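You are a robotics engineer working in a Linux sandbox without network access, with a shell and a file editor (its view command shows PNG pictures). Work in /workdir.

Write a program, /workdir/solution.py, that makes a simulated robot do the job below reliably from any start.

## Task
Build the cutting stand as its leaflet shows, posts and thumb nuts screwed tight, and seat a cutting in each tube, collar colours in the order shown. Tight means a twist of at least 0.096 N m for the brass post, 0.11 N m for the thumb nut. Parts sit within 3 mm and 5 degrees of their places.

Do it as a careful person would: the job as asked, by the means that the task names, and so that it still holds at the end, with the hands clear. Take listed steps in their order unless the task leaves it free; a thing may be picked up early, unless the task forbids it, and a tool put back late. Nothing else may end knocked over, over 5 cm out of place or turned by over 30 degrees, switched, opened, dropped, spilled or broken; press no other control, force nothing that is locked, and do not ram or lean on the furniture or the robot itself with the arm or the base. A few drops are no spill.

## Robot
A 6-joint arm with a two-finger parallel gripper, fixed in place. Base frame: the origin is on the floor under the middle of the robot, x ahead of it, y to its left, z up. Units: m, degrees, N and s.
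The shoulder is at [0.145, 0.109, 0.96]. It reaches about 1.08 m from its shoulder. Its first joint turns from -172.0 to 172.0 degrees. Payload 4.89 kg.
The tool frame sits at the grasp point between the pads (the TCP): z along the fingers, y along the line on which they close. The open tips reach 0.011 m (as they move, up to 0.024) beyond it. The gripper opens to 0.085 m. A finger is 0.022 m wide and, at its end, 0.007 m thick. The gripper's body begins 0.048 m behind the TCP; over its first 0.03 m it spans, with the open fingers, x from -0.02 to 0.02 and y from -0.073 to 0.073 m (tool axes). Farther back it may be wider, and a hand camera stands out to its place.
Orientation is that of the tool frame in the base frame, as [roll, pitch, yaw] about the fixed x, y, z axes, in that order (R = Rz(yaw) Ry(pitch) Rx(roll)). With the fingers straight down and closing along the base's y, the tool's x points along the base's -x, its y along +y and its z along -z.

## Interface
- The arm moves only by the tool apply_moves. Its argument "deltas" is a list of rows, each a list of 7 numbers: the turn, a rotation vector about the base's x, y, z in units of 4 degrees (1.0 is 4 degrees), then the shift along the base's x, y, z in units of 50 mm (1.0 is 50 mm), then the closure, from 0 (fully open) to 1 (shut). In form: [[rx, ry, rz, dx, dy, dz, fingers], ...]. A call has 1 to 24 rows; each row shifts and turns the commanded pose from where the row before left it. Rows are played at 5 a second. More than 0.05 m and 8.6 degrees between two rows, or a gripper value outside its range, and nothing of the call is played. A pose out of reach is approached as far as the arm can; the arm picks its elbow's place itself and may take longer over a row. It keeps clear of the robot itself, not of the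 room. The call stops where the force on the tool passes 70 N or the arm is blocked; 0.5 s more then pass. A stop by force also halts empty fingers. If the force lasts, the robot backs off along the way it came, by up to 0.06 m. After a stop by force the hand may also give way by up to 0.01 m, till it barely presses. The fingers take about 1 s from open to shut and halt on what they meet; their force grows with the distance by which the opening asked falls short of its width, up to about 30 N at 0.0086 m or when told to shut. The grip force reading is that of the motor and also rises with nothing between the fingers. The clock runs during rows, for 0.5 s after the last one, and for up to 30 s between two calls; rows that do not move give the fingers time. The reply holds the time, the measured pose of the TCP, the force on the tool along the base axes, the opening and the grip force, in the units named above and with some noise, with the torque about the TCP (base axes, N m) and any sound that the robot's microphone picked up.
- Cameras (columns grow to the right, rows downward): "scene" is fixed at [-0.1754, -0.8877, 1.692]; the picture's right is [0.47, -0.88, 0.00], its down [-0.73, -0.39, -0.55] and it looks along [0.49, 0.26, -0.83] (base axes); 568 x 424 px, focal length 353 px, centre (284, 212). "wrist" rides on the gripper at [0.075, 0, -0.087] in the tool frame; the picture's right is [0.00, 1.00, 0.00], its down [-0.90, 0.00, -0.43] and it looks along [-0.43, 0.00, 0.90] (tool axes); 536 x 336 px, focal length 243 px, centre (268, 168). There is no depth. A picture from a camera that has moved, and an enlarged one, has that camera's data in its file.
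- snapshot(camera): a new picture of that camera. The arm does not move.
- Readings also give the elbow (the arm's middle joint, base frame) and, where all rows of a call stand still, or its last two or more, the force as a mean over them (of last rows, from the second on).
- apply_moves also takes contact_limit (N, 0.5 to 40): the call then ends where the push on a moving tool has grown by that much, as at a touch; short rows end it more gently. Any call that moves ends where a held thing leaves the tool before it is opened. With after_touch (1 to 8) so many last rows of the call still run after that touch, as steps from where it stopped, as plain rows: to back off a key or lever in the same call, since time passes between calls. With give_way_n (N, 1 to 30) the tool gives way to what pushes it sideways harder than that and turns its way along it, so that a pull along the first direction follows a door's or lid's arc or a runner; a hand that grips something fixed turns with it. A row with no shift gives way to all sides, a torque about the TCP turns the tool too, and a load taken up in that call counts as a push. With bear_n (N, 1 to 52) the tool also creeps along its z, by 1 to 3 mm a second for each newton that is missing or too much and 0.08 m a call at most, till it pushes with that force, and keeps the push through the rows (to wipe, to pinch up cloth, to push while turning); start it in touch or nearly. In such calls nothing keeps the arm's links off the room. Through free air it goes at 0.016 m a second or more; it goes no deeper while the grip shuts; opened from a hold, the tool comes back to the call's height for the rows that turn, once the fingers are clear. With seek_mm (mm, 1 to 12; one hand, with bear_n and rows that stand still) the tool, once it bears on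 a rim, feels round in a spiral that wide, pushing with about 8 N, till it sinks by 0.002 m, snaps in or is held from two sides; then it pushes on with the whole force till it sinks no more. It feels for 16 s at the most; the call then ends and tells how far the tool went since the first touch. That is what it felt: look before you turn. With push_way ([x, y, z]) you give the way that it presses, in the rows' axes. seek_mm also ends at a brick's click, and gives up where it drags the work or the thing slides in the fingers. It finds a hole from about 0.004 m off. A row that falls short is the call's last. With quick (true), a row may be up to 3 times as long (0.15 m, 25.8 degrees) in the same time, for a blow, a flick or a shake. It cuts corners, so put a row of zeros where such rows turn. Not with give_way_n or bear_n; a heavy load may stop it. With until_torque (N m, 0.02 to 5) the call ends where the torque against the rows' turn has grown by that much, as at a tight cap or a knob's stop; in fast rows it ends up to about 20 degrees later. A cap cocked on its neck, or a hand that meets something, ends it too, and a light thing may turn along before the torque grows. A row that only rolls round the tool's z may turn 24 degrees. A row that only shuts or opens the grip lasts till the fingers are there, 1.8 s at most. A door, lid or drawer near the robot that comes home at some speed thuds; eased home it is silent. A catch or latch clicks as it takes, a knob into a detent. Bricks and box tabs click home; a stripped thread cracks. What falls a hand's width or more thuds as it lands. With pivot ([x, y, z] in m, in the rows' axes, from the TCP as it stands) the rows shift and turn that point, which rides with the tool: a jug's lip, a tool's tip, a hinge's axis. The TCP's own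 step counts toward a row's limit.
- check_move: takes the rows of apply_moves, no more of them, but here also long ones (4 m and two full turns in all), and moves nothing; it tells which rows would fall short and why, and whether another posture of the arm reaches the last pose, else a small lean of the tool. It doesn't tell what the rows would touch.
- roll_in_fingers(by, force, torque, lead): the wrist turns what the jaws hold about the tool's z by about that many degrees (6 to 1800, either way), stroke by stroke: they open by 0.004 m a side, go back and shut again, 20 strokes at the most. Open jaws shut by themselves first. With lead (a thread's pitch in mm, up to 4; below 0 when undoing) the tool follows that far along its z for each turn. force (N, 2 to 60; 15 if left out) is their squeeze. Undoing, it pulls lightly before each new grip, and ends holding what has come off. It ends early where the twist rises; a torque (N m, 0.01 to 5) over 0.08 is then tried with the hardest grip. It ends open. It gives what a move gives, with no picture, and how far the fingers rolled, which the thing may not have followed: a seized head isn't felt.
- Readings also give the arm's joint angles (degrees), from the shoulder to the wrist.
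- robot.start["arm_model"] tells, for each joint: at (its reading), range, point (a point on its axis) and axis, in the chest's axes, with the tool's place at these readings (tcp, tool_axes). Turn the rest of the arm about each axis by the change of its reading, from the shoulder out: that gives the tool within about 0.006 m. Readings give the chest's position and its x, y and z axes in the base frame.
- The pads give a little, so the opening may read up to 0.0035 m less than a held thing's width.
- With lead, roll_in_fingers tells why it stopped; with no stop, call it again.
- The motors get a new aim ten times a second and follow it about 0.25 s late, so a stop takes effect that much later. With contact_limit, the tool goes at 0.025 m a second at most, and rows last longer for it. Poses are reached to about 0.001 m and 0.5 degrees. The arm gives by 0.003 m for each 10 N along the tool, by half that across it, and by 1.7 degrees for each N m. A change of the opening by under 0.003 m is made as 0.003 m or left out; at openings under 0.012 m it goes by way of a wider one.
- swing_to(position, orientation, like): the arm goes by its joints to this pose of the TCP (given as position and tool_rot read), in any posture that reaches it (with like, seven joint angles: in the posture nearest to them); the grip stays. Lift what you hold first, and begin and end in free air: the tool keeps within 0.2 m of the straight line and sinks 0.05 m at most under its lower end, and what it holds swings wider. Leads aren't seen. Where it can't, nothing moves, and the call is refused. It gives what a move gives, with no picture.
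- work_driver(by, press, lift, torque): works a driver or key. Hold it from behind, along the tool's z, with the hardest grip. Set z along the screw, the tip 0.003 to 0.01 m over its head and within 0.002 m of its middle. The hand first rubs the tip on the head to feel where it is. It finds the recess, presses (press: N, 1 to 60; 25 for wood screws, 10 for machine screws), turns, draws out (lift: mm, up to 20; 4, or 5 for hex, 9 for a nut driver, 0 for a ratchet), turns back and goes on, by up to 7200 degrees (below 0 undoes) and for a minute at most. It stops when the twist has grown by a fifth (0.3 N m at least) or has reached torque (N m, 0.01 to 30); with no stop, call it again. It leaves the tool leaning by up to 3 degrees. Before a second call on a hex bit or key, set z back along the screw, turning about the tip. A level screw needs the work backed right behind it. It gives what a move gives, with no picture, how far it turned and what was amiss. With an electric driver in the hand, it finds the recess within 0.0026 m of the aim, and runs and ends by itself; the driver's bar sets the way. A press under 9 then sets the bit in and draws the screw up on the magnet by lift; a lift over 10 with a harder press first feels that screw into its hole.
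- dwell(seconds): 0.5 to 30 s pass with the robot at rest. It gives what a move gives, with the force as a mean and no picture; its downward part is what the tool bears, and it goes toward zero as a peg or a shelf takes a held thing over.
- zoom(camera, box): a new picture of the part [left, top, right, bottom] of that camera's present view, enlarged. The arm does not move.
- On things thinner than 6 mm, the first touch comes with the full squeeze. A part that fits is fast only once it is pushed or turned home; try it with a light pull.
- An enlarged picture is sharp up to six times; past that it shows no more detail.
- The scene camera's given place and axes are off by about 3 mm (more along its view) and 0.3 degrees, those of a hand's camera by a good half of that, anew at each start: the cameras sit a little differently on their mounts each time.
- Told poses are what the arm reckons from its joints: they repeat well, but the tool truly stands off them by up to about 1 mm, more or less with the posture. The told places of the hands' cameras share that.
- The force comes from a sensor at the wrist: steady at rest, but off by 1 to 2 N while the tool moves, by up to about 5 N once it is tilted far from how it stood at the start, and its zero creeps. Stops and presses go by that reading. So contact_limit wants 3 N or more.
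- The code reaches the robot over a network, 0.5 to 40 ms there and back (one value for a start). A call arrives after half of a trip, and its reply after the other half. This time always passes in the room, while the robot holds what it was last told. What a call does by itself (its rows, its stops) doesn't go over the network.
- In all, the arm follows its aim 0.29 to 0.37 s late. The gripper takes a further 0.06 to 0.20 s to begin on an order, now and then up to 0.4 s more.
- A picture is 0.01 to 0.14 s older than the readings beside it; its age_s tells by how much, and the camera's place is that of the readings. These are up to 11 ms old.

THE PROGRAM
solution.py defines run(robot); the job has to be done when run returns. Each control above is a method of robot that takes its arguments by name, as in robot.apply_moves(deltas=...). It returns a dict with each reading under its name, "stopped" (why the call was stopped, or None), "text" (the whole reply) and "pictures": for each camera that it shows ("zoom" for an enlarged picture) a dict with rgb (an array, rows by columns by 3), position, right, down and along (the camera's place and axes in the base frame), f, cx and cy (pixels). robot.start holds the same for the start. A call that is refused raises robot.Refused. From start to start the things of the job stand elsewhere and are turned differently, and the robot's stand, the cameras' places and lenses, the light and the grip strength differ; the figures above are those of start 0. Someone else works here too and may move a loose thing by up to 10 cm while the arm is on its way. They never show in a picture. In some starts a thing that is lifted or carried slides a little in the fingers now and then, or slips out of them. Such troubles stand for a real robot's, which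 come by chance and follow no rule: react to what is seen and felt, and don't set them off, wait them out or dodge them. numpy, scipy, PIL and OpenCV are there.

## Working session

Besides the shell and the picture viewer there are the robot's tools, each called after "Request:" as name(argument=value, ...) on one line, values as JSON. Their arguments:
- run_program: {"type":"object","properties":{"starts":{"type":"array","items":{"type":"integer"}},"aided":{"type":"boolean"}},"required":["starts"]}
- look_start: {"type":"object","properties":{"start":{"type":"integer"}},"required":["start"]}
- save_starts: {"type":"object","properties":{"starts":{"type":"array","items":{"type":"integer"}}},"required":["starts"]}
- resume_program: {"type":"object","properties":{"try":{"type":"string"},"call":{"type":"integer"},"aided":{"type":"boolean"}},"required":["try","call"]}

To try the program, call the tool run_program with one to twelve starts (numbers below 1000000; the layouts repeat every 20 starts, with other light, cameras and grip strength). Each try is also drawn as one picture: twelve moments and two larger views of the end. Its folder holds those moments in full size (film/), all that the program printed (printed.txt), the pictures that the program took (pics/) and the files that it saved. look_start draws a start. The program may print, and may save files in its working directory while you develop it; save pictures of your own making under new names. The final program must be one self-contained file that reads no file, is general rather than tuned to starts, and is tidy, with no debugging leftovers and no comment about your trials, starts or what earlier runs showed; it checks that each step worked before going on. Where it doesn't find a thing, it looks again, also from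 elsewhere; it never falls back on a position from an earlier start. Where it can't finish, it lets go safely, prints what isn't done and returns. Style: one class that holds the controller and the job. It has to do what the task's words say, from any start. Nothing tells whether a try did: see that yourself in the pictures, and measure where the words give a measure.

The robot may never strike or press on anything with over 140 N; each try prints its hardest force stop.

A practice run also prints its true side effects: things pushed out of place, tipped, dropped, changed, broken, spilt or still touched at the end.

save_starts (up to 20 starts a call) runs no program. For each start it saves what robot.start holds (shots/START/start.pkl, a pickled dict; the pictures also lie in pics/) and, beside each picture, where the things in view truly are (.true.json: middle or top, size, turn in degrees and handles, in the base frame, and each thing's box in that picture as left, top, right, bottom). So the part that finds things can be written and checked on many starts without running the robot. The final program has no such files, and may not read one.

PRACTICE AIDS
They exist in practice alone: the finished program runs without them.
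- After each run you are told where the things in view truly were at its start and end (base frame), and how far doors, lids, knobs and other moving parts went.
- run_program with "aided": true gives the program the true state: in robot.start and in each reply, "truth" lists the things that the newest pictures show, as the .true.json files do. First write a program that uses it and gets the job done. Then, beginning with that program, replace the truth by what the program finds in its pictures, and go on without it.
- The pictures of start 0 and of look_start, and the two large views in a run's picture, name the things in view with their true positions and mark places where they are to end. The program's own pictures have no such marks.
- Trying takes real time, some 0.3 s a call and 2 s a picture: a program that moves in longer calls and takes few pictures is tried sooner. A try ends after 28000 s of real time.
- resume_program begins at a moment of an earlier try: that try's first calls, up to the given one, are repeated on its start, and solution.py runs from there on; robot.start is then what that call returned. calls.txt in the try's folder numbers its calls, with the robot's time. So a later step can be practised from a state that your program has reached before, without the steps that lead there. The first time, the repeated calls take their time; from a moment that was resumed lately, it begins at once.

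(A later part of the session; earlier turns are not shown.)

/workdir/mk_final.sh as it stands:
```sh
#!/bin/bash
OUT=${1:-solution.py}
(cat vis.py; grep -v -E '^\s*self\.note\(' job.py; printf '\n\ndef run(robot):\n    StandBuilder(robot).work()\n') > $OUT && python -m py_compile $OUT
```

Request:
run_program(starts=[236,248,249,250,251,252,253,254,255,256,257,258], aided=true)

```text
start 236: the program ran to its end; ended at 1195 s after 427 calls; force stops 0; side effects: none; picture: runs/042_start236/film.png
truly, at the start (base frame, m): stand base middle [0.426, -0.545, 0.767], turned -133.0 degrees; tube rail middle [0.124, -0.767, 0.788], turned -45.0 degrees; glass tube middle [0.467, -0.248, 0.826], turned -135.0 degrees; pothos cutting middle [0.677, -0.301, 0.844], turned -45.0 degrees; glass tube middle [0.511, -0.292, 0.826], turned -135.0 degrees; inch plant cutting middle [0.546, -0.17, 0.843], turned -45.0 degrees; glass tube middle [0.555, -0.336, 0.826], turned -135.0 degrees; mint cutting middle [0.721, -0.345, 0.839], turned -45.0 degrees; glass tube middle [0.599, -0.38, 0.826], turned -135.0 degrees; coleus cutting middle [0.59, -0.214, 0.842], turned -45.0 degrees; glass tube middle [0.643, -0.424, 0.826], turned -135.0 degrees; pilea cutting middle [0.635, -0.256, 0.84], turned -45.0 degrees; brass post middle [0.191, -0.643, 0.819], turned -135.0 degrees; brass post middle [0.255, -0.707, 0.819], turned -135.0 degrees; thumb nut middle [0.119, -0.652, 0.782], turned -135.0 degrees; thumb nut middle [0.182, -0.716, 0.782], turned -135.0 degrees
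truly, at the end (base frame, m): stand base middle [0.424, -0.542, 0.767], turned -132.0 degrees; tube rail middle [0.424, -0.541, 0.848], turned -132.0 degrees; glass tube middle [0.491, -0.468, 0.816], turned 124.0 degrees; pothos cutting middle [0.492, -0.468, 0.864], turned -133.0 degrees; glass tube middle [0.458, -0.505, 0.816], turned 126.0 degrees; inch plant cutting middle [0.459, -0.506, 0.863], turned -133.0 degrees; glass tube middle [0.425, -0.542, 0.817], turned 127.0 degrees; mint cutting middle [0.425, -0.543, 0.859], turned -132.0 degrees; glass tube middle [0.391, -0.579, 0.816], turned 128.0 degrees; coleus cutting middle [0.392, -0.58, 0.862], turned -132.0 degrees; glass tube middle [0.357, -0.617, 0.817], turned 129.0 degrees; pilea cutting middle [0.36, -0.619, 0.86], turned -132.0 degrees; brass post middle [0.519, -0.438, 0.818], turned -96.0 degrees; brass post middle [0.33, -0.647, 0.818], turned -102.0 degrees; thumb nut middle [0.519, -0.438, 0.862], turned -109.0 degrees; thumb nut middle [0.33, -0.647, 0.862], turned -107.0 degrees
The stand is built and the five cuttings are seated.
426 calls 1195.2 s 49 cpu

start 248: the program ran to its end; ended at 1193 s after 422 calls; force stops 0; side effects: none; picture: runs/042_start248/film.png
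truly, at the start (base frame, m): stand base middle [0.352, -0.699, 0.767], turned -171.0 degrees; tube rail middle [0.053, -0.909, 0.788], turned -45.0 degrees; glass tube middle [0.395, -0.363, 0.826], turned -136.0 degrees; pothos cutting middle [0.603, -0.42, 0.844], turned -46.0 degrees; glass tube middle [0.438, -0.407, 0.826], turned -136.0 degrees; inch plant cutting middle [0.475, -0.286, 0.843], turned -46.0 degrees; glass tube middle [0.48, -0.452, 0.826], turned -136.0 degrees; mint cutting middle [0.646, -0.465, 0.839], turned -46.0 degrees; glass tube middle [0.523, -0.497, 0.826], turned -136.0 degrees; coleus cutting middle [0.518, -0.331, 0.842], turned -46.0 degrees; glass tube middle [0.566, -0.542, 0.826], turned -136.0 degrees; pilea cutting middle [0.562, -0.374, 0.84], turned -46.0 degrees; brass post middle [0.12, -0.785, 0.819], turned -135.0 degrees; brass post middle [0.184, -0.849, 0.819], turned -135.0 degrees; thumb nut middle [0.048, -0.793, 0.782], turned -135.0 degrees; thumb nut middle [0.112, -0.857, 0.782], turned -135.0 degrees
truly, at the end (base frame, m): stand base middle [0.352, -0.699, 0.767], turned -171.0 degrees; tube rail middle [0.353, -0.699, 0.848], turned 9.0 degrees; glass tube middle [0.45, -0.683, 0.817], turned -79.0 degrees; pothos cutting middle [0.45, -0.684, 0.864], turned -170.0 degrees; glass tube middle [0.401, -0.691, 0.817], turned -79.0 degrees; inch plant cutting middle [0.401, -0.692, 0.863], turned -170.0 degrees; glass tube middle [0.352, -0.699, 0.816], turned -79.0 degrees; mint cutting middle [0.352, -0.7, 0.859], turned -171.0 degrees; glass tube middle [0.302, -0.707, 0.816], turned 101.0 degrees; coleus cutting middle [0.302, -0.709, 0.862], turned -171.0 degrees; glass tube middle [0.253,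 -0.715, 0.816], turned 102.0 degrees; pilea cutting middle [0.254, -0.718, 0.86], turned -171.0 degrees; brass post middle [0.491, -0.677, 0.818], turned -127.0 degrees; brass post middle [0.212, -0.721, 0.818], turned -133.0 degrees; thumb nut middle [0.491, -0.677, 0.862], turned -120.0 degrees; thumb nut middle [0.212, -0.721, 0.862], turned -165.0 degrees
The stand is built and the five cuttings are seated.
421 calls 1193.2 s 50 cpu

start 249: the program ran to its end; ended at 1157 s after 432 calls; force stops 0; side effects: none; picture: runs/042_start249/film.png
truly, at the start (base frame, m): stand base middle [0.434, -0.651, 0.767], turned -136.0 degrees; tube rail middle [0.159, -0.873, 0.788], turned -45.0 degrees; glass tube middle [0.512, -0.341, 0.826], turned -136.0 degrees; pothos cutting middle [0.721, -0.397, 0.844], turned -46.0 degrees; glass tube middle [0.555, -0.385, 0.826], turned -136.0 degrees; inch plant cutting middle [0.592, -0.263, 0.843], turned -46.0 degrees; glass tube middle [0.599, -0.43, 0.826], turned -136.0 degrees; mint cutting middle [0.765, -0.441, 0.839], turned -46.0 degrees; glass tube middle [0.642, -0.474, 0.826], turned -136.0 degrees; coleus cutting middle [0.635, -0.308, 0.842], turned -46.0 degrees; glass tube middle [0.685, -0.519, 0.826], turned -136.0 degrees; pilea cutting middle [0.68, -0.351, 0.84], turned -46.0 degrees; brass post middle [0.226, -0.75, 0.819], turned -135.0 degrees; brass post middle [0.29, -0.813, 0.819], turned -135.0 degrees; thumb nut middle [0.154, -0.758, 0.782], turned -135.0 degrees; thumb nut middle [0.218, -0.822, 0.782], turned -135.0 degrees
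truly, at the end (base frame, m): stand base middle [0.433, -0.651, 0.767], turned -136.0 degrees; tube rail middle [0.433, -0.65, 0.848], turned -136.0 degrees; glass tube middle [0.505, -0.581, 0.816], turned 117.0 degrees; pothos cutting middle [0.505, -0.582, 0.864], turned -136.0 degrees; glass tube middle [0.469, -0.616, 0.816], turned 124.0 degrees; inch plant cutting middle [0.47, -0.617, 0.863], turned -136.0 degrees; glass tube middle [0.433, -0.651, 0.816], turned 127.0 degrees; mint cutting middle [0.434, -0.652, 0.859], turned -135.0 degrees; glass tube middle [0.397, -0.686, 0.816], turned 126.0 degrees; coleus cutting middle [0.398, -0.687, 0.862], turned -136.0 degrees; glass tube middle [0.361, -0.72, 0.816], turned 129.0 degrees; pilea cutting middle [0.364, -0.723, 0.86], turned -136.0 degrees; brass post middle [0.533, -0.553, 0.818], turned -100.0 degrees; brass post middle [0.332, -0.75, 0.818], turned -104.0 degrees; thumb nut middle [0.533, -0.553, 0.862], turned -99.0 degrees; thumb nut middle [0.332, -0.75, 0.862], turned -104.0 degrees
The tube at -100 mm slipped; trying to recover it.
The stand is built and the five cuttings are seated.
431 calls 1156.8 s 60 cpu

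start 250: the program ran to its end; ended at 1122 s after 419 calls; force stops 0; side effects: none; picture: runs/042_start250/film.png
truly, at the start (base frame, m): stand base middle [0.338, -0.614, 0.767], turned -118.0 degrees; tube rail middle [0.043, -0.83, 0.788], turned -45.0 degrees; glass tube middle [0.389, -0.296, 0.826], turned -135.0 degrees; pothos cutting middle [0.599, -0.351, 0.844], turned -45.0 degrees; glass tube middle [0.433, -0.34, 0.826], turned -135.0 degrees; inch plant cutting middle [0.469, -0.218, 0.843], turned -45.0 degrees; glass tube middle [0.476, -0.384, 0.826], turned -135.0 degrees; mint cutting middle [0.642, -0.395, 0.839], turned -45.0 degrees; glass tube middle [0.52, -0.428, 0.826], turned -135.0 degrees; coleus cutting middle [0.512, -0.262, 0.842], turned -45.0 degrees; glass tube middle [0.563, -0.472, 0.826], turned -135.0 degrees; pilea cutting middle [0.557, -0.305, 0.84], turned -45.0 degrees; brass post middle [0.11, -0.706, 0.819], turned -135.0 degrees; brass post middle [0.174, -0.77, 0.819], turned -135.0 degrees; thumb nut middle [0.038, -0.715, 0.782], turned -135.0 degrees; thumb nut middle [0.102, -0.778, 0.782], turned -135.0 degrees
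truly, at the end (base frame, m): stand base middle [0.337, -0.613, 0.767], turned -118.0 degrees; tube rail middle [0.338, -0.613, 0.848], turned -118.0 degrees; glass tube middle [0.385, -0.525, 0.816], turned 148.0 degrees; pothos cutting middle [0.385, -0.525, 0.864], turned -118.0 degrees; glass tube middle [0.361, -0.569, 0.816], turned 144.0 degrees; inch plant cutting middle [0.362, -0.57, 0.863], turned -118.0 degrees; glass tube middle [0.338, -0.614, 0.816], turned 144.0 degrees; mint cutting middle [0.339, -0.614, 0.859], turned -118.0 degrees; glass tube middle [0.315, -0.657, 0.816], turned 150.0 degrees; coleus cutting middle [0.316, -0.658, 0.862], turned -118.0 degrees; glass tube middle [0.292, -0.701, 0.816], turned 150.0 degrees; pilea cutting middle [0.294, -0.703, 0.86], turned -117.0 degrees; brass post middle [0.404, -0.489, 0.818], turned -77.0 degrees; brass post middle [0.271, -0.738, 0.818], turned -80.0 degrees; thumb nut middle [0.404, -0.489, 0.862], turned -63.0 degrees; thumb nut middle [0.271, -0.738, 0.862], turned -83.0 degrees
The stand is built and the five cuttings are seated.
418 calls 1122.4 s 55 cpu

start 251: the program ran to its end; ended at 1223 s after 432 calls; force stops 0; side effects: none; picture: runs/042_start251/film.png
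truly, at the start (base frame, m): stand base middle [0.451, -0.58, 0.767], turned -135.0 degrees; tube rail middle [0.159, -0.803, 0.788], turned -45.0 degrees; glass tube middle [0.503, -0.284, 0.826], turned -135.0 degrees; pothos cutting middle [0.713, -0.337, 0.844], turned -45.0 degrees; glass tube middle [0.547, -0.327, 0.826], turned -135.0 degrees; inch plant cutting middle [0.581, -0.205, 0.843], turned -45.0 degrees; glass tube middle [0.59, -0.371, 0.826], turned -135.0 degrees; mint cutting middle [0.756, -0.381, 0.839], turned -45.0 degrees; glass tube middle [0.634, -0.415, 0.826], turned -135.0 degrees; coleus cutting middle [0.625, -0.249, 0.842], turned -45.0 degrees; glass tube middle [0.678, -0.459, 0.826], turned -135.0 degrees; pilea cutting middle [0.67, -0.291, 0.84], turned -45.0 degrees; brass post middle [0.226, -0.679, 0.819], turned -135.0 degrees; brass post middle [0.29, -0.742, 0.819], turned -135.0 degrees; thumb nut middle [0.154, -0.687, 0.782], turned -135.0 degrees; thumb nut middle [0.218, -0.751, 0.782], turned -135.0 degrees
truly, at the end (base frame, m): stand base middle [0.45, -0.58, 0.767], turned -135.0 degrees; tube rail middle [0.451, -0.58, 0.848], turned -135.0 degrees; glass tube middle [0.521, -0.51, 0.816], turned 123.0 degrees; pothos cutting middle [0.521, -0.51, 0.864], turned -135.0 degrees; glass tube middle [0.485, -0.545, 0.816], turned 124.0 degrees; inch plant cutting middle [0.487, -0.546, 0.863], turned -135.0 degrees; glass tube middle [0.451, -0.58, 0.816], turned 125.0 degrees; mint cutting middle [0.452, -0.581, 0.859], turned -134.0 degrees; glass tube middle [0.415, -0.617, 0.816], turned 126.0 degrees; coleus cutting middle [0.416, -0.617, 0.862], turned -134.0 degrees; glass tube middle [0.381,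 -0.652, 0.816], turned 127.0 degrees; pilea cutting middle [0.383, -0.654, 0.86], turned -135.0 degrees; brass post middle [0.549, -0.479, 0.818], turned -104.0 degrees; brass post middle [0.351, -0.68, 0.818], turned -103.0 degrees; thumb nut middle [0.549, -0.479, 0.862], turned -103.0 degrees; thumb nut middle [0.351, -0.68, 0.862], turned -103.0 degrees
The stand is built and the five cuttings are seated.
431 calls 1222.7 s 67 cpu

start 252: the program ran to its end; ended at 1158 s after 424 calls; force stops 0; side effects: none; picture: runs/042_start252/film.png
truly, at the start (base frame, m): stand base middle [0.417, -0.627, 0.767], turned -136.0 degrees; tube rail middle [0.124, -0.838, 0.788], turned -45.0 degrees; glass tube middle [0.46, -0.306, 0.826], turned -132.0 degrees; pothos cutting middle [0.672, -0.348, 0.844], turned -42.0 degrees; glass tube middle [0.506, -0.347, 0.826], turned -132.0 degrees; inch plant cutting middle [0.534, -0.223, 0.843], turned -42.0 degrees; glass tube middle [0.552, -0.389, 0.826], turned -132.0 degrees; mint cutting middle [0.718, -0.389, 0.839], turned -42.0 degrees; glass tube middle [0.598, -0.43, 0.826], turned -132.0 degrees; coleus cutting middle [0.58, -0.265, 0.842], turned -42.0 degrees; glass tube middle [0.644, -0.471, 0.826], turned -132.0 degrees; pilea cutting middle [0.627, -0.305, 0.84], turned -42.0 degrees; brass post middle [0.191, -0.714, 0.819], turned -135.0 degrees; brass post middle [0.255, -0.778, 0.819], turned -135.0 degrees; thumb nut middle [0.119, -0.723, 0.782], turned -135.0 degrees; thumb nut middle [0.182, -0.786, 0.782], turned -135.0 degrees
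truly, at the end (base frame, m): stand base middle [0.416, -0.627, 0.767], turned -136.0 degrees; tube rail middle [0.416, -0.627, 0.848], turned -136.0 degrees; glass tube middle [0.488, -0.558, 0.816], turned 129.0 degrees; pothos cutting middle [0.489, -0.559, 0.864], turned -136.0 degrees; glass tube middle [0.453, -0.592, 0.816], turned 129.0 degrees; inch plant cutting middle [0.454, -0.593, 0.863], turned -136.0 degrees; glass tube middle [0.416, -0.628, 0.816], turned 127.0 degrees; mint cutting middle [0.417, -0.628, 0.859], turned -142.0 degrees; glass tube middle [0.38, -0.662, 0.816], turned 125.0 degrees; coleus cutting middle [0.381, -0.663, 0.862], turned -137.0 degrees; glass tube middle [0.343, -0.697, 0.817], turned 130.0 degrees; pilea cutting middle [0.346, -0.699, 0.86], turned -136.0 degrees; brass post middle [0.517, -0.528, 0.818], turned -102.0 degrees; brass post middle [0.315, -0.725, 0.818], turned -104.0 degrees; thumb nut middle [0.517, -0.528, 0.862], turned -119.0 degrees; thumb nut middle [0.315, -0.725, 0.862], turned -114.0 degrees
The stand is built and the five cuttings are seated.
423 calls 1158.0 s 52 cpu

start 253: the program ran to its end; ended at 1213 s after 450 calls; force stops 0; side effects: none; picture: runs/042_start253/film.png
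truly, at the start (base frame, m): stand base middle [0.4, -0.677, 0.767], turned -134.0 degrees; tube rail middle [0.113, -0.908, 0.788], turned -45.0 degrees; glass tube middle [0.459, -0.386, 0.826], turned -130.0 degrees; pothos cutting middle [0.672, -0.422, 0.844], turned -40.0 degrees; glass tube middle [0.506, -0.426, 0.826], turned -130.0 degrees; inch plant cutting middle [0.531, -0.301, 0.843], turned -40.0 degrees; glass tube middle [0.553, -0.466, 0.826], turned -130.0 degrees; mint cutting middle [0.719, -0.462, 0.839], turned -40.0 degrees; glass tube middle [0.6, -0.507, 0.826], turned -130.0 degrees; coleus cutting middle [0.578, -0.342, 0.842], turned -40.0 degrees; glass tube middle [0.648, -0.547, 0.826], turned -130.0 degrees; pilea cutting middle [0.626, -0.38, 0.84], turned -40.0 degrees; brass post middle [0.18, -0.784, 0.819], turned -135.0 degrees; brass post middle [0.243, -0.847, 0.819], turned -135.0 degrees; thumb nut middle [0.107, -0.793, 0.782], turned -135.0 degrees; thumb nut middle [0.171, -0.856, 0.782], turned -135.0 degrees
truly, at the end (base frame, m): stand base middle [0.399, -0.677, 0.767], turned -134.0 degrees; tube rail middle [0.4, -0.676, 0.848], turned -134.0 degrees; glass tube middle [0.469, -0.605, 0.816], turned 140.0 degrees; pothos cutting middle [0.469, -0.606, 0.864], turned -134.0 degrees; glass tube middle [0.434, -0.64, 0.816], turned 142.0 degrees; inch plant cutting middle [0.435, -0.642, 0.863], turned -133.0 degrees; glass tube middle [0.4, -0.677, 0.816], turned 140.0 degrees; mint cutting middle [0.4, -0.678, 0.859], turned -134.0 degrees; glass tube middle [0.365, -0.713, 0.816], turned 140.0 degrees; coleus cutting middle [0.366, -0.714, 0.862], turned -134.0 degrees; glass tube middle [0.33, -0.748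, 0.816], turned 141.0 degrees; pilea cutting middle [0.333, -0.751, 0.86], turned -133.0 degrees; brass post middle [0.496, -0.575, 0.818], turned -93.0 degrees; brass post middle [0.302, -0.779, 0.818], turned -100.0 degrees; thumb nut middle [0.496, -0.575, 0.862], turned -98.0 degrees; thumb nut middle [0.302, -0.779, 0.862], turned -102.0 degrees
The stand is built and the five cuttings are seated.
449 calls 1212.8 s 84 cpu

start 254: the program ran to its end; ended at 1190 s after 426 calls; force stops 0; side effects: none; picture: runs/042_start254/film.png
truly, at the start (base frame, m): stand base middle [0.413, -0.676, 0.767], turned -3.0 degrees; tube rail middle [0.124, -0.909, 0.788], turned -45.0 degrees; glass tube middle [0.478, -0.367, 0.826], turned -136.0 degrees; pothos cutting middle [0.687, -0.423, 0.844], turned -46.0 degrees; glass tube middle [0.521, -0.411, 0.826], turned -136.0 degrees; inch plant cutting middle [0.558, -0.289, 0.843], turned -46.0 degrees; glass tube middle [0.564, -0.456, 0.826], turned -136.0 degrees; mint cutting middle [0.73, -0.468, 0.839], turned -46.0 degrees; glass tube middle [0.608, -0.5, 0.826], turned -136.0 degrees; coleus cutting middle [0.601, -0.334, 0.842], turned -46.0 degrees; glass tube middle [0.651, -0.545, 0.826], turned -136.0 degrees; pilea cutting middle [0.646, -0.377, 0.84], turned -46.0 degrees; brass post middle [0.191, -0.785, 0.819], turned -135.0 degrees; brass post middle [0.255, -0.849, 0.819], turned -135.0 degrees; thumb nut middle [0.119, -0.793, 0.782], turned -135.0 degrees; thumb nut middle [0.182, -0.857, 0.782], turned -135.0 degrees
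truly, at the end (base frame, m): stand base middle [0.413, -0.675, 0.767], turned -3.0 degrees; tube rail middle [0.412, -0.676, 0.848], turned -3.0 degrees; glass tube middle [0.313, -0.671, 0.816], turned -98.0 degrees; pothos cutting middle [0.312, -0.671, 0.864], turned 176.0 degrees; glass tube middle [0.363, -0.674, 0.816], turned -97.0 degrees; inch plant cutting middle [0.363, -0.675, 0.863], turned 177.0 degrees; glass tube middle [0.413, -0.676, 0.816], turned -98.0 degrees; mint cutting middle [0.413, -0.677, 0.859], turned 177.0 degrees; glass tube middle [0.463, -0.679, 0.816], turned -97.0 degrees; coleus cutting middle [0.463, -0.679, 0.862], turned 177.0 degrees; glass tube middle [0.512, -0.681, 0.816], turned -97.0 degrees; pilea cutting middle [0.512, -0.684, 0.86], turned 177.0 degrees; brass post middle [0.272, -0.668, 0.818], turned -58.0 degrees; brass post middle [0.553, -0.682, 0.818], turned 29.0 degrees; thumb nut middle [0.272, -0.668, 0.862], turned -52.0 degrees; thumb nut middle [0.553, -0.682, 0.862], turned 35.0 degrees
The stand is built and the five cuttings are seated.
425 calls 1189.6 s 77 cpu

start 255: the program ran to its end; ended at 1152 s after 415 calls; force stops 0; side effects: none; picture: runs/042_start255/film.png
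truly, at the start (base frame, m): stand base middle [0.322, -0.704, 0.767], turned -95.0 degrees; tube rail middle [0.018, -0.944, 0.788], turned -45.0 degrees; glass tube middle [0.351, -0.398, 0.826], turned -134.0 degrees; pothos cutting middle [0.562, -0.446, 0.844], turned -44.0 degrees; glass tube middle [0.396, -0.44, 0.826], turned -134.0 degrees; inch plant cutting middle [0.428, -0.317, 0.843], turned -44.0 degrees; glass tube middle [0.441, -0.483, 0.826], turned -134.0 degrees; mint cutting middle [0.607, -0.489, 0.839], turned -44.0 degrees; glass tube middle [0.486, -0.526, 0.826], turned -134.0 degrees; coleus cutting middle [0.473, -0.36, 0.842], turned -44.0 degrees; glass tube middle [0.531, -0.569, 0.826], turned -134.0 degrees; pilea cutting middle [0.519, -0.401, 0.84], turned -44.0 degrees; brass post middle [0.085, -0.82, 0.819], turned -135.0 degrees; brass post middle [0.148, -0.884, 0.819], turned -135.0 degrees; thumb nut middle [0.013, -0.829, 0.782], turned -135.0 degrees; thumb nut middle [0.076, -0.892, 0.782], turned -135.0 degrees
truly, at the end (base frame, m): stand base middle [0.321, -0.704, 0.767], turned -95.0 degrees; tube rail middle [0.322, -0.703, 0.848], turned -95.0 degrees; glass tube middle [0.33, -0.604, 0.816], turned -175.0 degrees; pothos cutting middle [0.331, -0.604, 0.864], turned -95.0 degrees; glass tube middle [0.326, -0.654, 0.816], turned -176.0 degrees; inch plant cutting middle [0.327, -0.654, 0.863], turned -88.0 degrees; glass tube middle [0.322, -0.704, 0.816], turned -177.0 degrees; mint cutting middle [0.322, -0.704, 0.859], turned -95.0 degrees; glass tube middle [0.317, -0.753, 0.816], turned -178.0 degrees; coleus cutting middle [0.318, -0.753, 0.862], turned -95.0 degrees; glass tube middle [0.314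, -0.803, 0.816], turned -178.0 degrees; pilea cutting middle [0.317, -0.804, 0.86], turned -95.0 degrees; brass post middle [0.333, -0.563, 0.818], turned -51.0 degrees; brass post middle [0.31, -0.844, 0.818], turned -55.0 degrees; thumb nut middle [0.333, -0.563, 0.862], turned -56.0 degrees; thumb nut middle [0.31, -0.844, 0.862], turned -67.0 degrees
The stand is built and the five cuttings are seated.
414 calls 1152.0 s 48 cpu

start 256: the program ran to its end; ended at 1255 s after 479 calls; force stops 0; side effects: none; picture: runs/042_start256/film.png
truly, at the start (base frame, m): stand base middle [0.426, -0.545, 0.767], turned -133.0 degrees; tube rail middle [0.124, -0.767, 0.788], turned -45.0 degrees; glass tube middle [0.467, -0.248, 0.826], turned -135.0 degrees; pothos cutting middle [0.677, -0.301, 0.844], turned -45.0 degrees; glass tube middle [0.511, -0.292, 0.826], turned -135.0 degrees; inch plant cutting middle [0.546, -0.17, 0.843], turned -45.0 degrees; glass tube middle [0.555, -0.336, 0.826], turned -135.0 degrees; mint cutting middle [0.721, -0.345, 0.839], turned -45.0 degrees; glass tube middle [0.599, -0.38, 0.826], turned -135.0 degrees; coleus cutting middle [0.59, -0.214, 0.842], turned -45.0 degrees; glass tube middle [0.643, -0.424, 0.826], turned -135.0 degrees; pilea cutting middle [0.635, -0.256, 0.84], turned -45.0 degrees; brass post middle [0.191, -0.643, 0.819], turned -135.0 degrees; brass post middle [0.255, -0.707, 0.819], turned -135.0 degrees; thumb nut middle [0.119, -0.652, 0.782], turned -135.0 degrees; thumb nut middle [0.182, -0.716, 0.782], turned -135.0 degrees
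truly, at the end (base frame, m): stand base middle [0.426, -0.544, 0.767], turned -133.0 degrees; tube rail middle [0.426, -0.546, 0.848], turned -133.0 degrees; glass tube middle [0.494, -0.472, 0.816], turned 124.0 degrees; pothos cutting middle [0.495, -0.472, 0.864], turned -132.0 degrees; glass tube middle [0.461, -0.508, 0.816], turned 125.0 degrees; inch plant cutting middle [0.461, -0.509, 0.863], turned -132.0 degrees; glass tube middle [0.427, -0.545, 0.816], turned 126.0 degrees; mint cutting middle [0.427, -0.546, 0.859], turned -132.0 degrees; glass tube middle [0.393, -0.581, 0.816], turned 126.0 degrees; coleus cutting middle [0.393, -0.582, 0.862], turned -132.0 degrees; glass tube middle [0.359, -0.619, 0.816], turned 127.0 degrees; pilea cutting middle [0.361, -0.621, 0.86], turned -133.0 degrees; brass post middle [0.522, -0.44, 0.818], turned -99.0 degrees; brass post middle [0.331, -0.648, 0.818], turned -98.0 degrees; thumb nut middle [0.522, -0.44, 0.862], turned -100.0 degrees; thumb nut middle [0.331, -0.648, 0.862], turned -102.0 degrees
The rail at +0 mm slipped; trying to recover it.
The thumb nut at +141 mm slipped; trying to recover it.
The tube at +0 mm slipped; trying to recover it.
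The stand is built and the five cuttings are seated.
478 calls 1254.7 s 98 cpu

start 257: the program ran to its end; ended at 1163 s after 429 calls; force stops 0; side effects: none; picture: runs/042_start257/film.png
truly, at the start (base frame, m): stand base middle [0.335, -0.535, 0.767], turned -140.0 degrees; tube rail middle [0.042, -0.767, 0.788], turned -44.0 degrees; glass tube middle [0.4, -0.245, 0.826], turned -135.0 degrees; pothos cutting middle [0.61, -0.3, 0.844], turned -45.0 degrees; glass tube middle [0.444, -0.29, 0.826], turned -135.0 degrees; inch plant cutting middle [0.479, -0.167, 0.843], turned -45.0 degrees; glass tube middle [0.487, -0.334, 0.826], turned -135.0 degrees; mint cutting middle [0.653, -0.344, 0.839], turned -45.0 degrees; glass tube middle [0.531, -0.378, 0.826], turned -135.0 degrees; coleus cutting middle [0.523, -0.211, 0.842], turned -45.0 degrees; glass tube middle [0.575, -0.422, 0.826], turned -135.0 degrees; pilea cutting middle [0.568, -0.254, 0.84], turned -45.0 degrees; brass post middle [0.107, -0.643, 0.819], turned -134.0 degrees; brass post middle [0.172, -0.706, 0.819], turned -134.0 degrees; thumb nut middle [0.035, -0.652, 0.782], turned -134.0 degrees; thumb nut middle [0.1, -0.715, 0.782], turned -134.0 degrees
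truly, at the end (base frame, m): stand base middle [0.335, -0.535, 0.767], turned -139.0 degrees; tube rail middle [0.335, -0.536, 0.848], turned -139.0 degrees; glass tube middle [0.411, -0.471, 0.816], turned 121.0 degrees; pothos cutting middle [0.411, -0.471, 0.864], turned -140.0 degrees; glass tube middle [0.373, -0.503, 0.816], turned 122.0 degrees; inch plant cutting middle [0.374, -0.504, 0.863], turned -139.0 degrees; glass tube middle [0.335, -0.536, 0.816], turned 123.0 degrees; mint cutting middle [0.336, -0.536, 0.859], turned -140.0 degrees; glass tube middle [0.297, -0.568, 0.816], turned 123.0 degrees; coleus cutting middle [0.298, -0.569, 0.862], turned -146.0 degrees; glass tube middle [0.259, -0.6, 0.816], turned 124.0 degrees; pilea cutting middle [0.261, -0.603, 0.86], turned -140.0 degrees; brass post middle [0.442, -0.443, 0.818], turned -96.0 degrees; brass post middle [0.228, -0.626, 0.818], turned -101.0 degrees; thumb nut middle [0.442, -0.443, 0.862], turned -93.0 degrees; thumb nut middle [0.228, -0.626, 0.862], turned -98.0 degrees
The post at -141 mm slipped; trying to recover it.
The stand is built and the five cuttings are seated.
428 calls 1163.4 s 43 cpu

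start 258: the program ran to its end; ended at 1163 s after 413 calls; force stops 0; side effects: none; picture: runs/042_start258/film.png
truly, at the start (base frame, m): stand base middle [0.341, -0.543, 0.767], turned -147.0 degrees; tube rail middle [0.053, -0.767, 0.788], turned -45.0 degrees; glass tube middle [0.393, -0.241, 0.826], turned -133.0 degrees; pothos cutting middle [0.605, -0.286, 0.844], turned -43.0 degrees; glass tube middle [0.439, -0.283, 0.826], turned -133.0 degrees; inch plant cutting middle [0.468, -0.16, 0.843], turned -43.0 degrees; glass tube middle [0.484, -0.325, 0.826], turned -133.0 degrees; mint cutting middle [0.65, -0.328, 0.839], turned -43.0 degrees; glass tube middle [0.53, -0.367, 0.826], turned -133.0 degrees; coleus cutting middle [0.514, -0.202, 0.842], turned -43.0 degrees; glass tube middle [0.575, -0.409, 0.826], turned -133.0 degrees; pilea cutting middle [0.561, -0.242, 0.84], turned -43.0 degrees; brass post middle [0.12, -0.643, 0.819], turned -135.0 degrees; brass post middle [0.184, -0.707, 0.819], turned -135.0 degrees; thumb nut middle [0.048, -0.652, 0.782], turned -135.0 degrees; thumb nut middle [0.112, -0.716, 0.782], turned -135.0 degrees
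truly, at the end (base frame, m): stand base middle [0.341, -0.543, 0.767], turned -147.0 degrees; tube rail middle [0.341, -0.543, 0.848], turned -147.0 degrees; glass tube middle [0.425, -0.49, 0.816], turned 116.0 degrees; pothos cutting middle [0.426, -0.49, 0.864], turned -148.0 degrees; glass tube middle [0.383, -0.516, 0.816], turned 117.0 degrees; inch plant cutting middle [0.384, -0.518, 0.863], turned -148.0 degrees; glass tube middle [0.341, -0.544, 0.816], turned 117.0 degrees; mint cutting middle [0.341, -0.544, 0.859], turned -147.0 degrees; glass tube middle [0.299, -0.57, 0.816], turned 118.0 degrees; coleus cutting middle [0.299, -0.571, 0.862], turned -147.0 degrees; glass tube middle [0.257, -0.597, 0.816], turned 118.0 degrees; pilea cutting middle [0.259, -0.599, 0.86], turned -148.0 degrees; brass post middle [0.459, -0.467, 0.818], turned -106.0 degrees; brass post middle [0.222, -0.619, 0.818], turned -109.0 degrees; thumb nut middle [0.459, -0.467, 0.862], turned -97.0 degrees; thumb nut middle [0.222, -0.619, 0.862], turned -109.0 degrees
The stand is built and the five cuttings are seated.
412 calls 1163.1 s 53 cpu
```

```bash
cd /workdir && grep -E "close (post|tube|thumb nut|rail|cutting) *$" runs/042_start*/log.txt | cut -c6-60; grep -h " order " runs/042_start*/log.txt | awk '{print $(NF-1), $NF-$(NF-1)}' | sort -n | sed -n '1p;$p'; cp vis.py vis_043.py; cp job.py job_043.py; ./mk_final.sh && python unused.py solution.py; awk 'length>120' solution.py | wc -l; grep -n "truth\|open(\|pickle\|note" solution.py; cp solution.py final_043.py; md5sum solution.py
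```

```text
042_start253/log.txt:269 947.2 close tube
0.038 0.05
0.077 0.042
0
41b0c3c2e79e517bf7cf478c9d8c3a8c  solution.py
```

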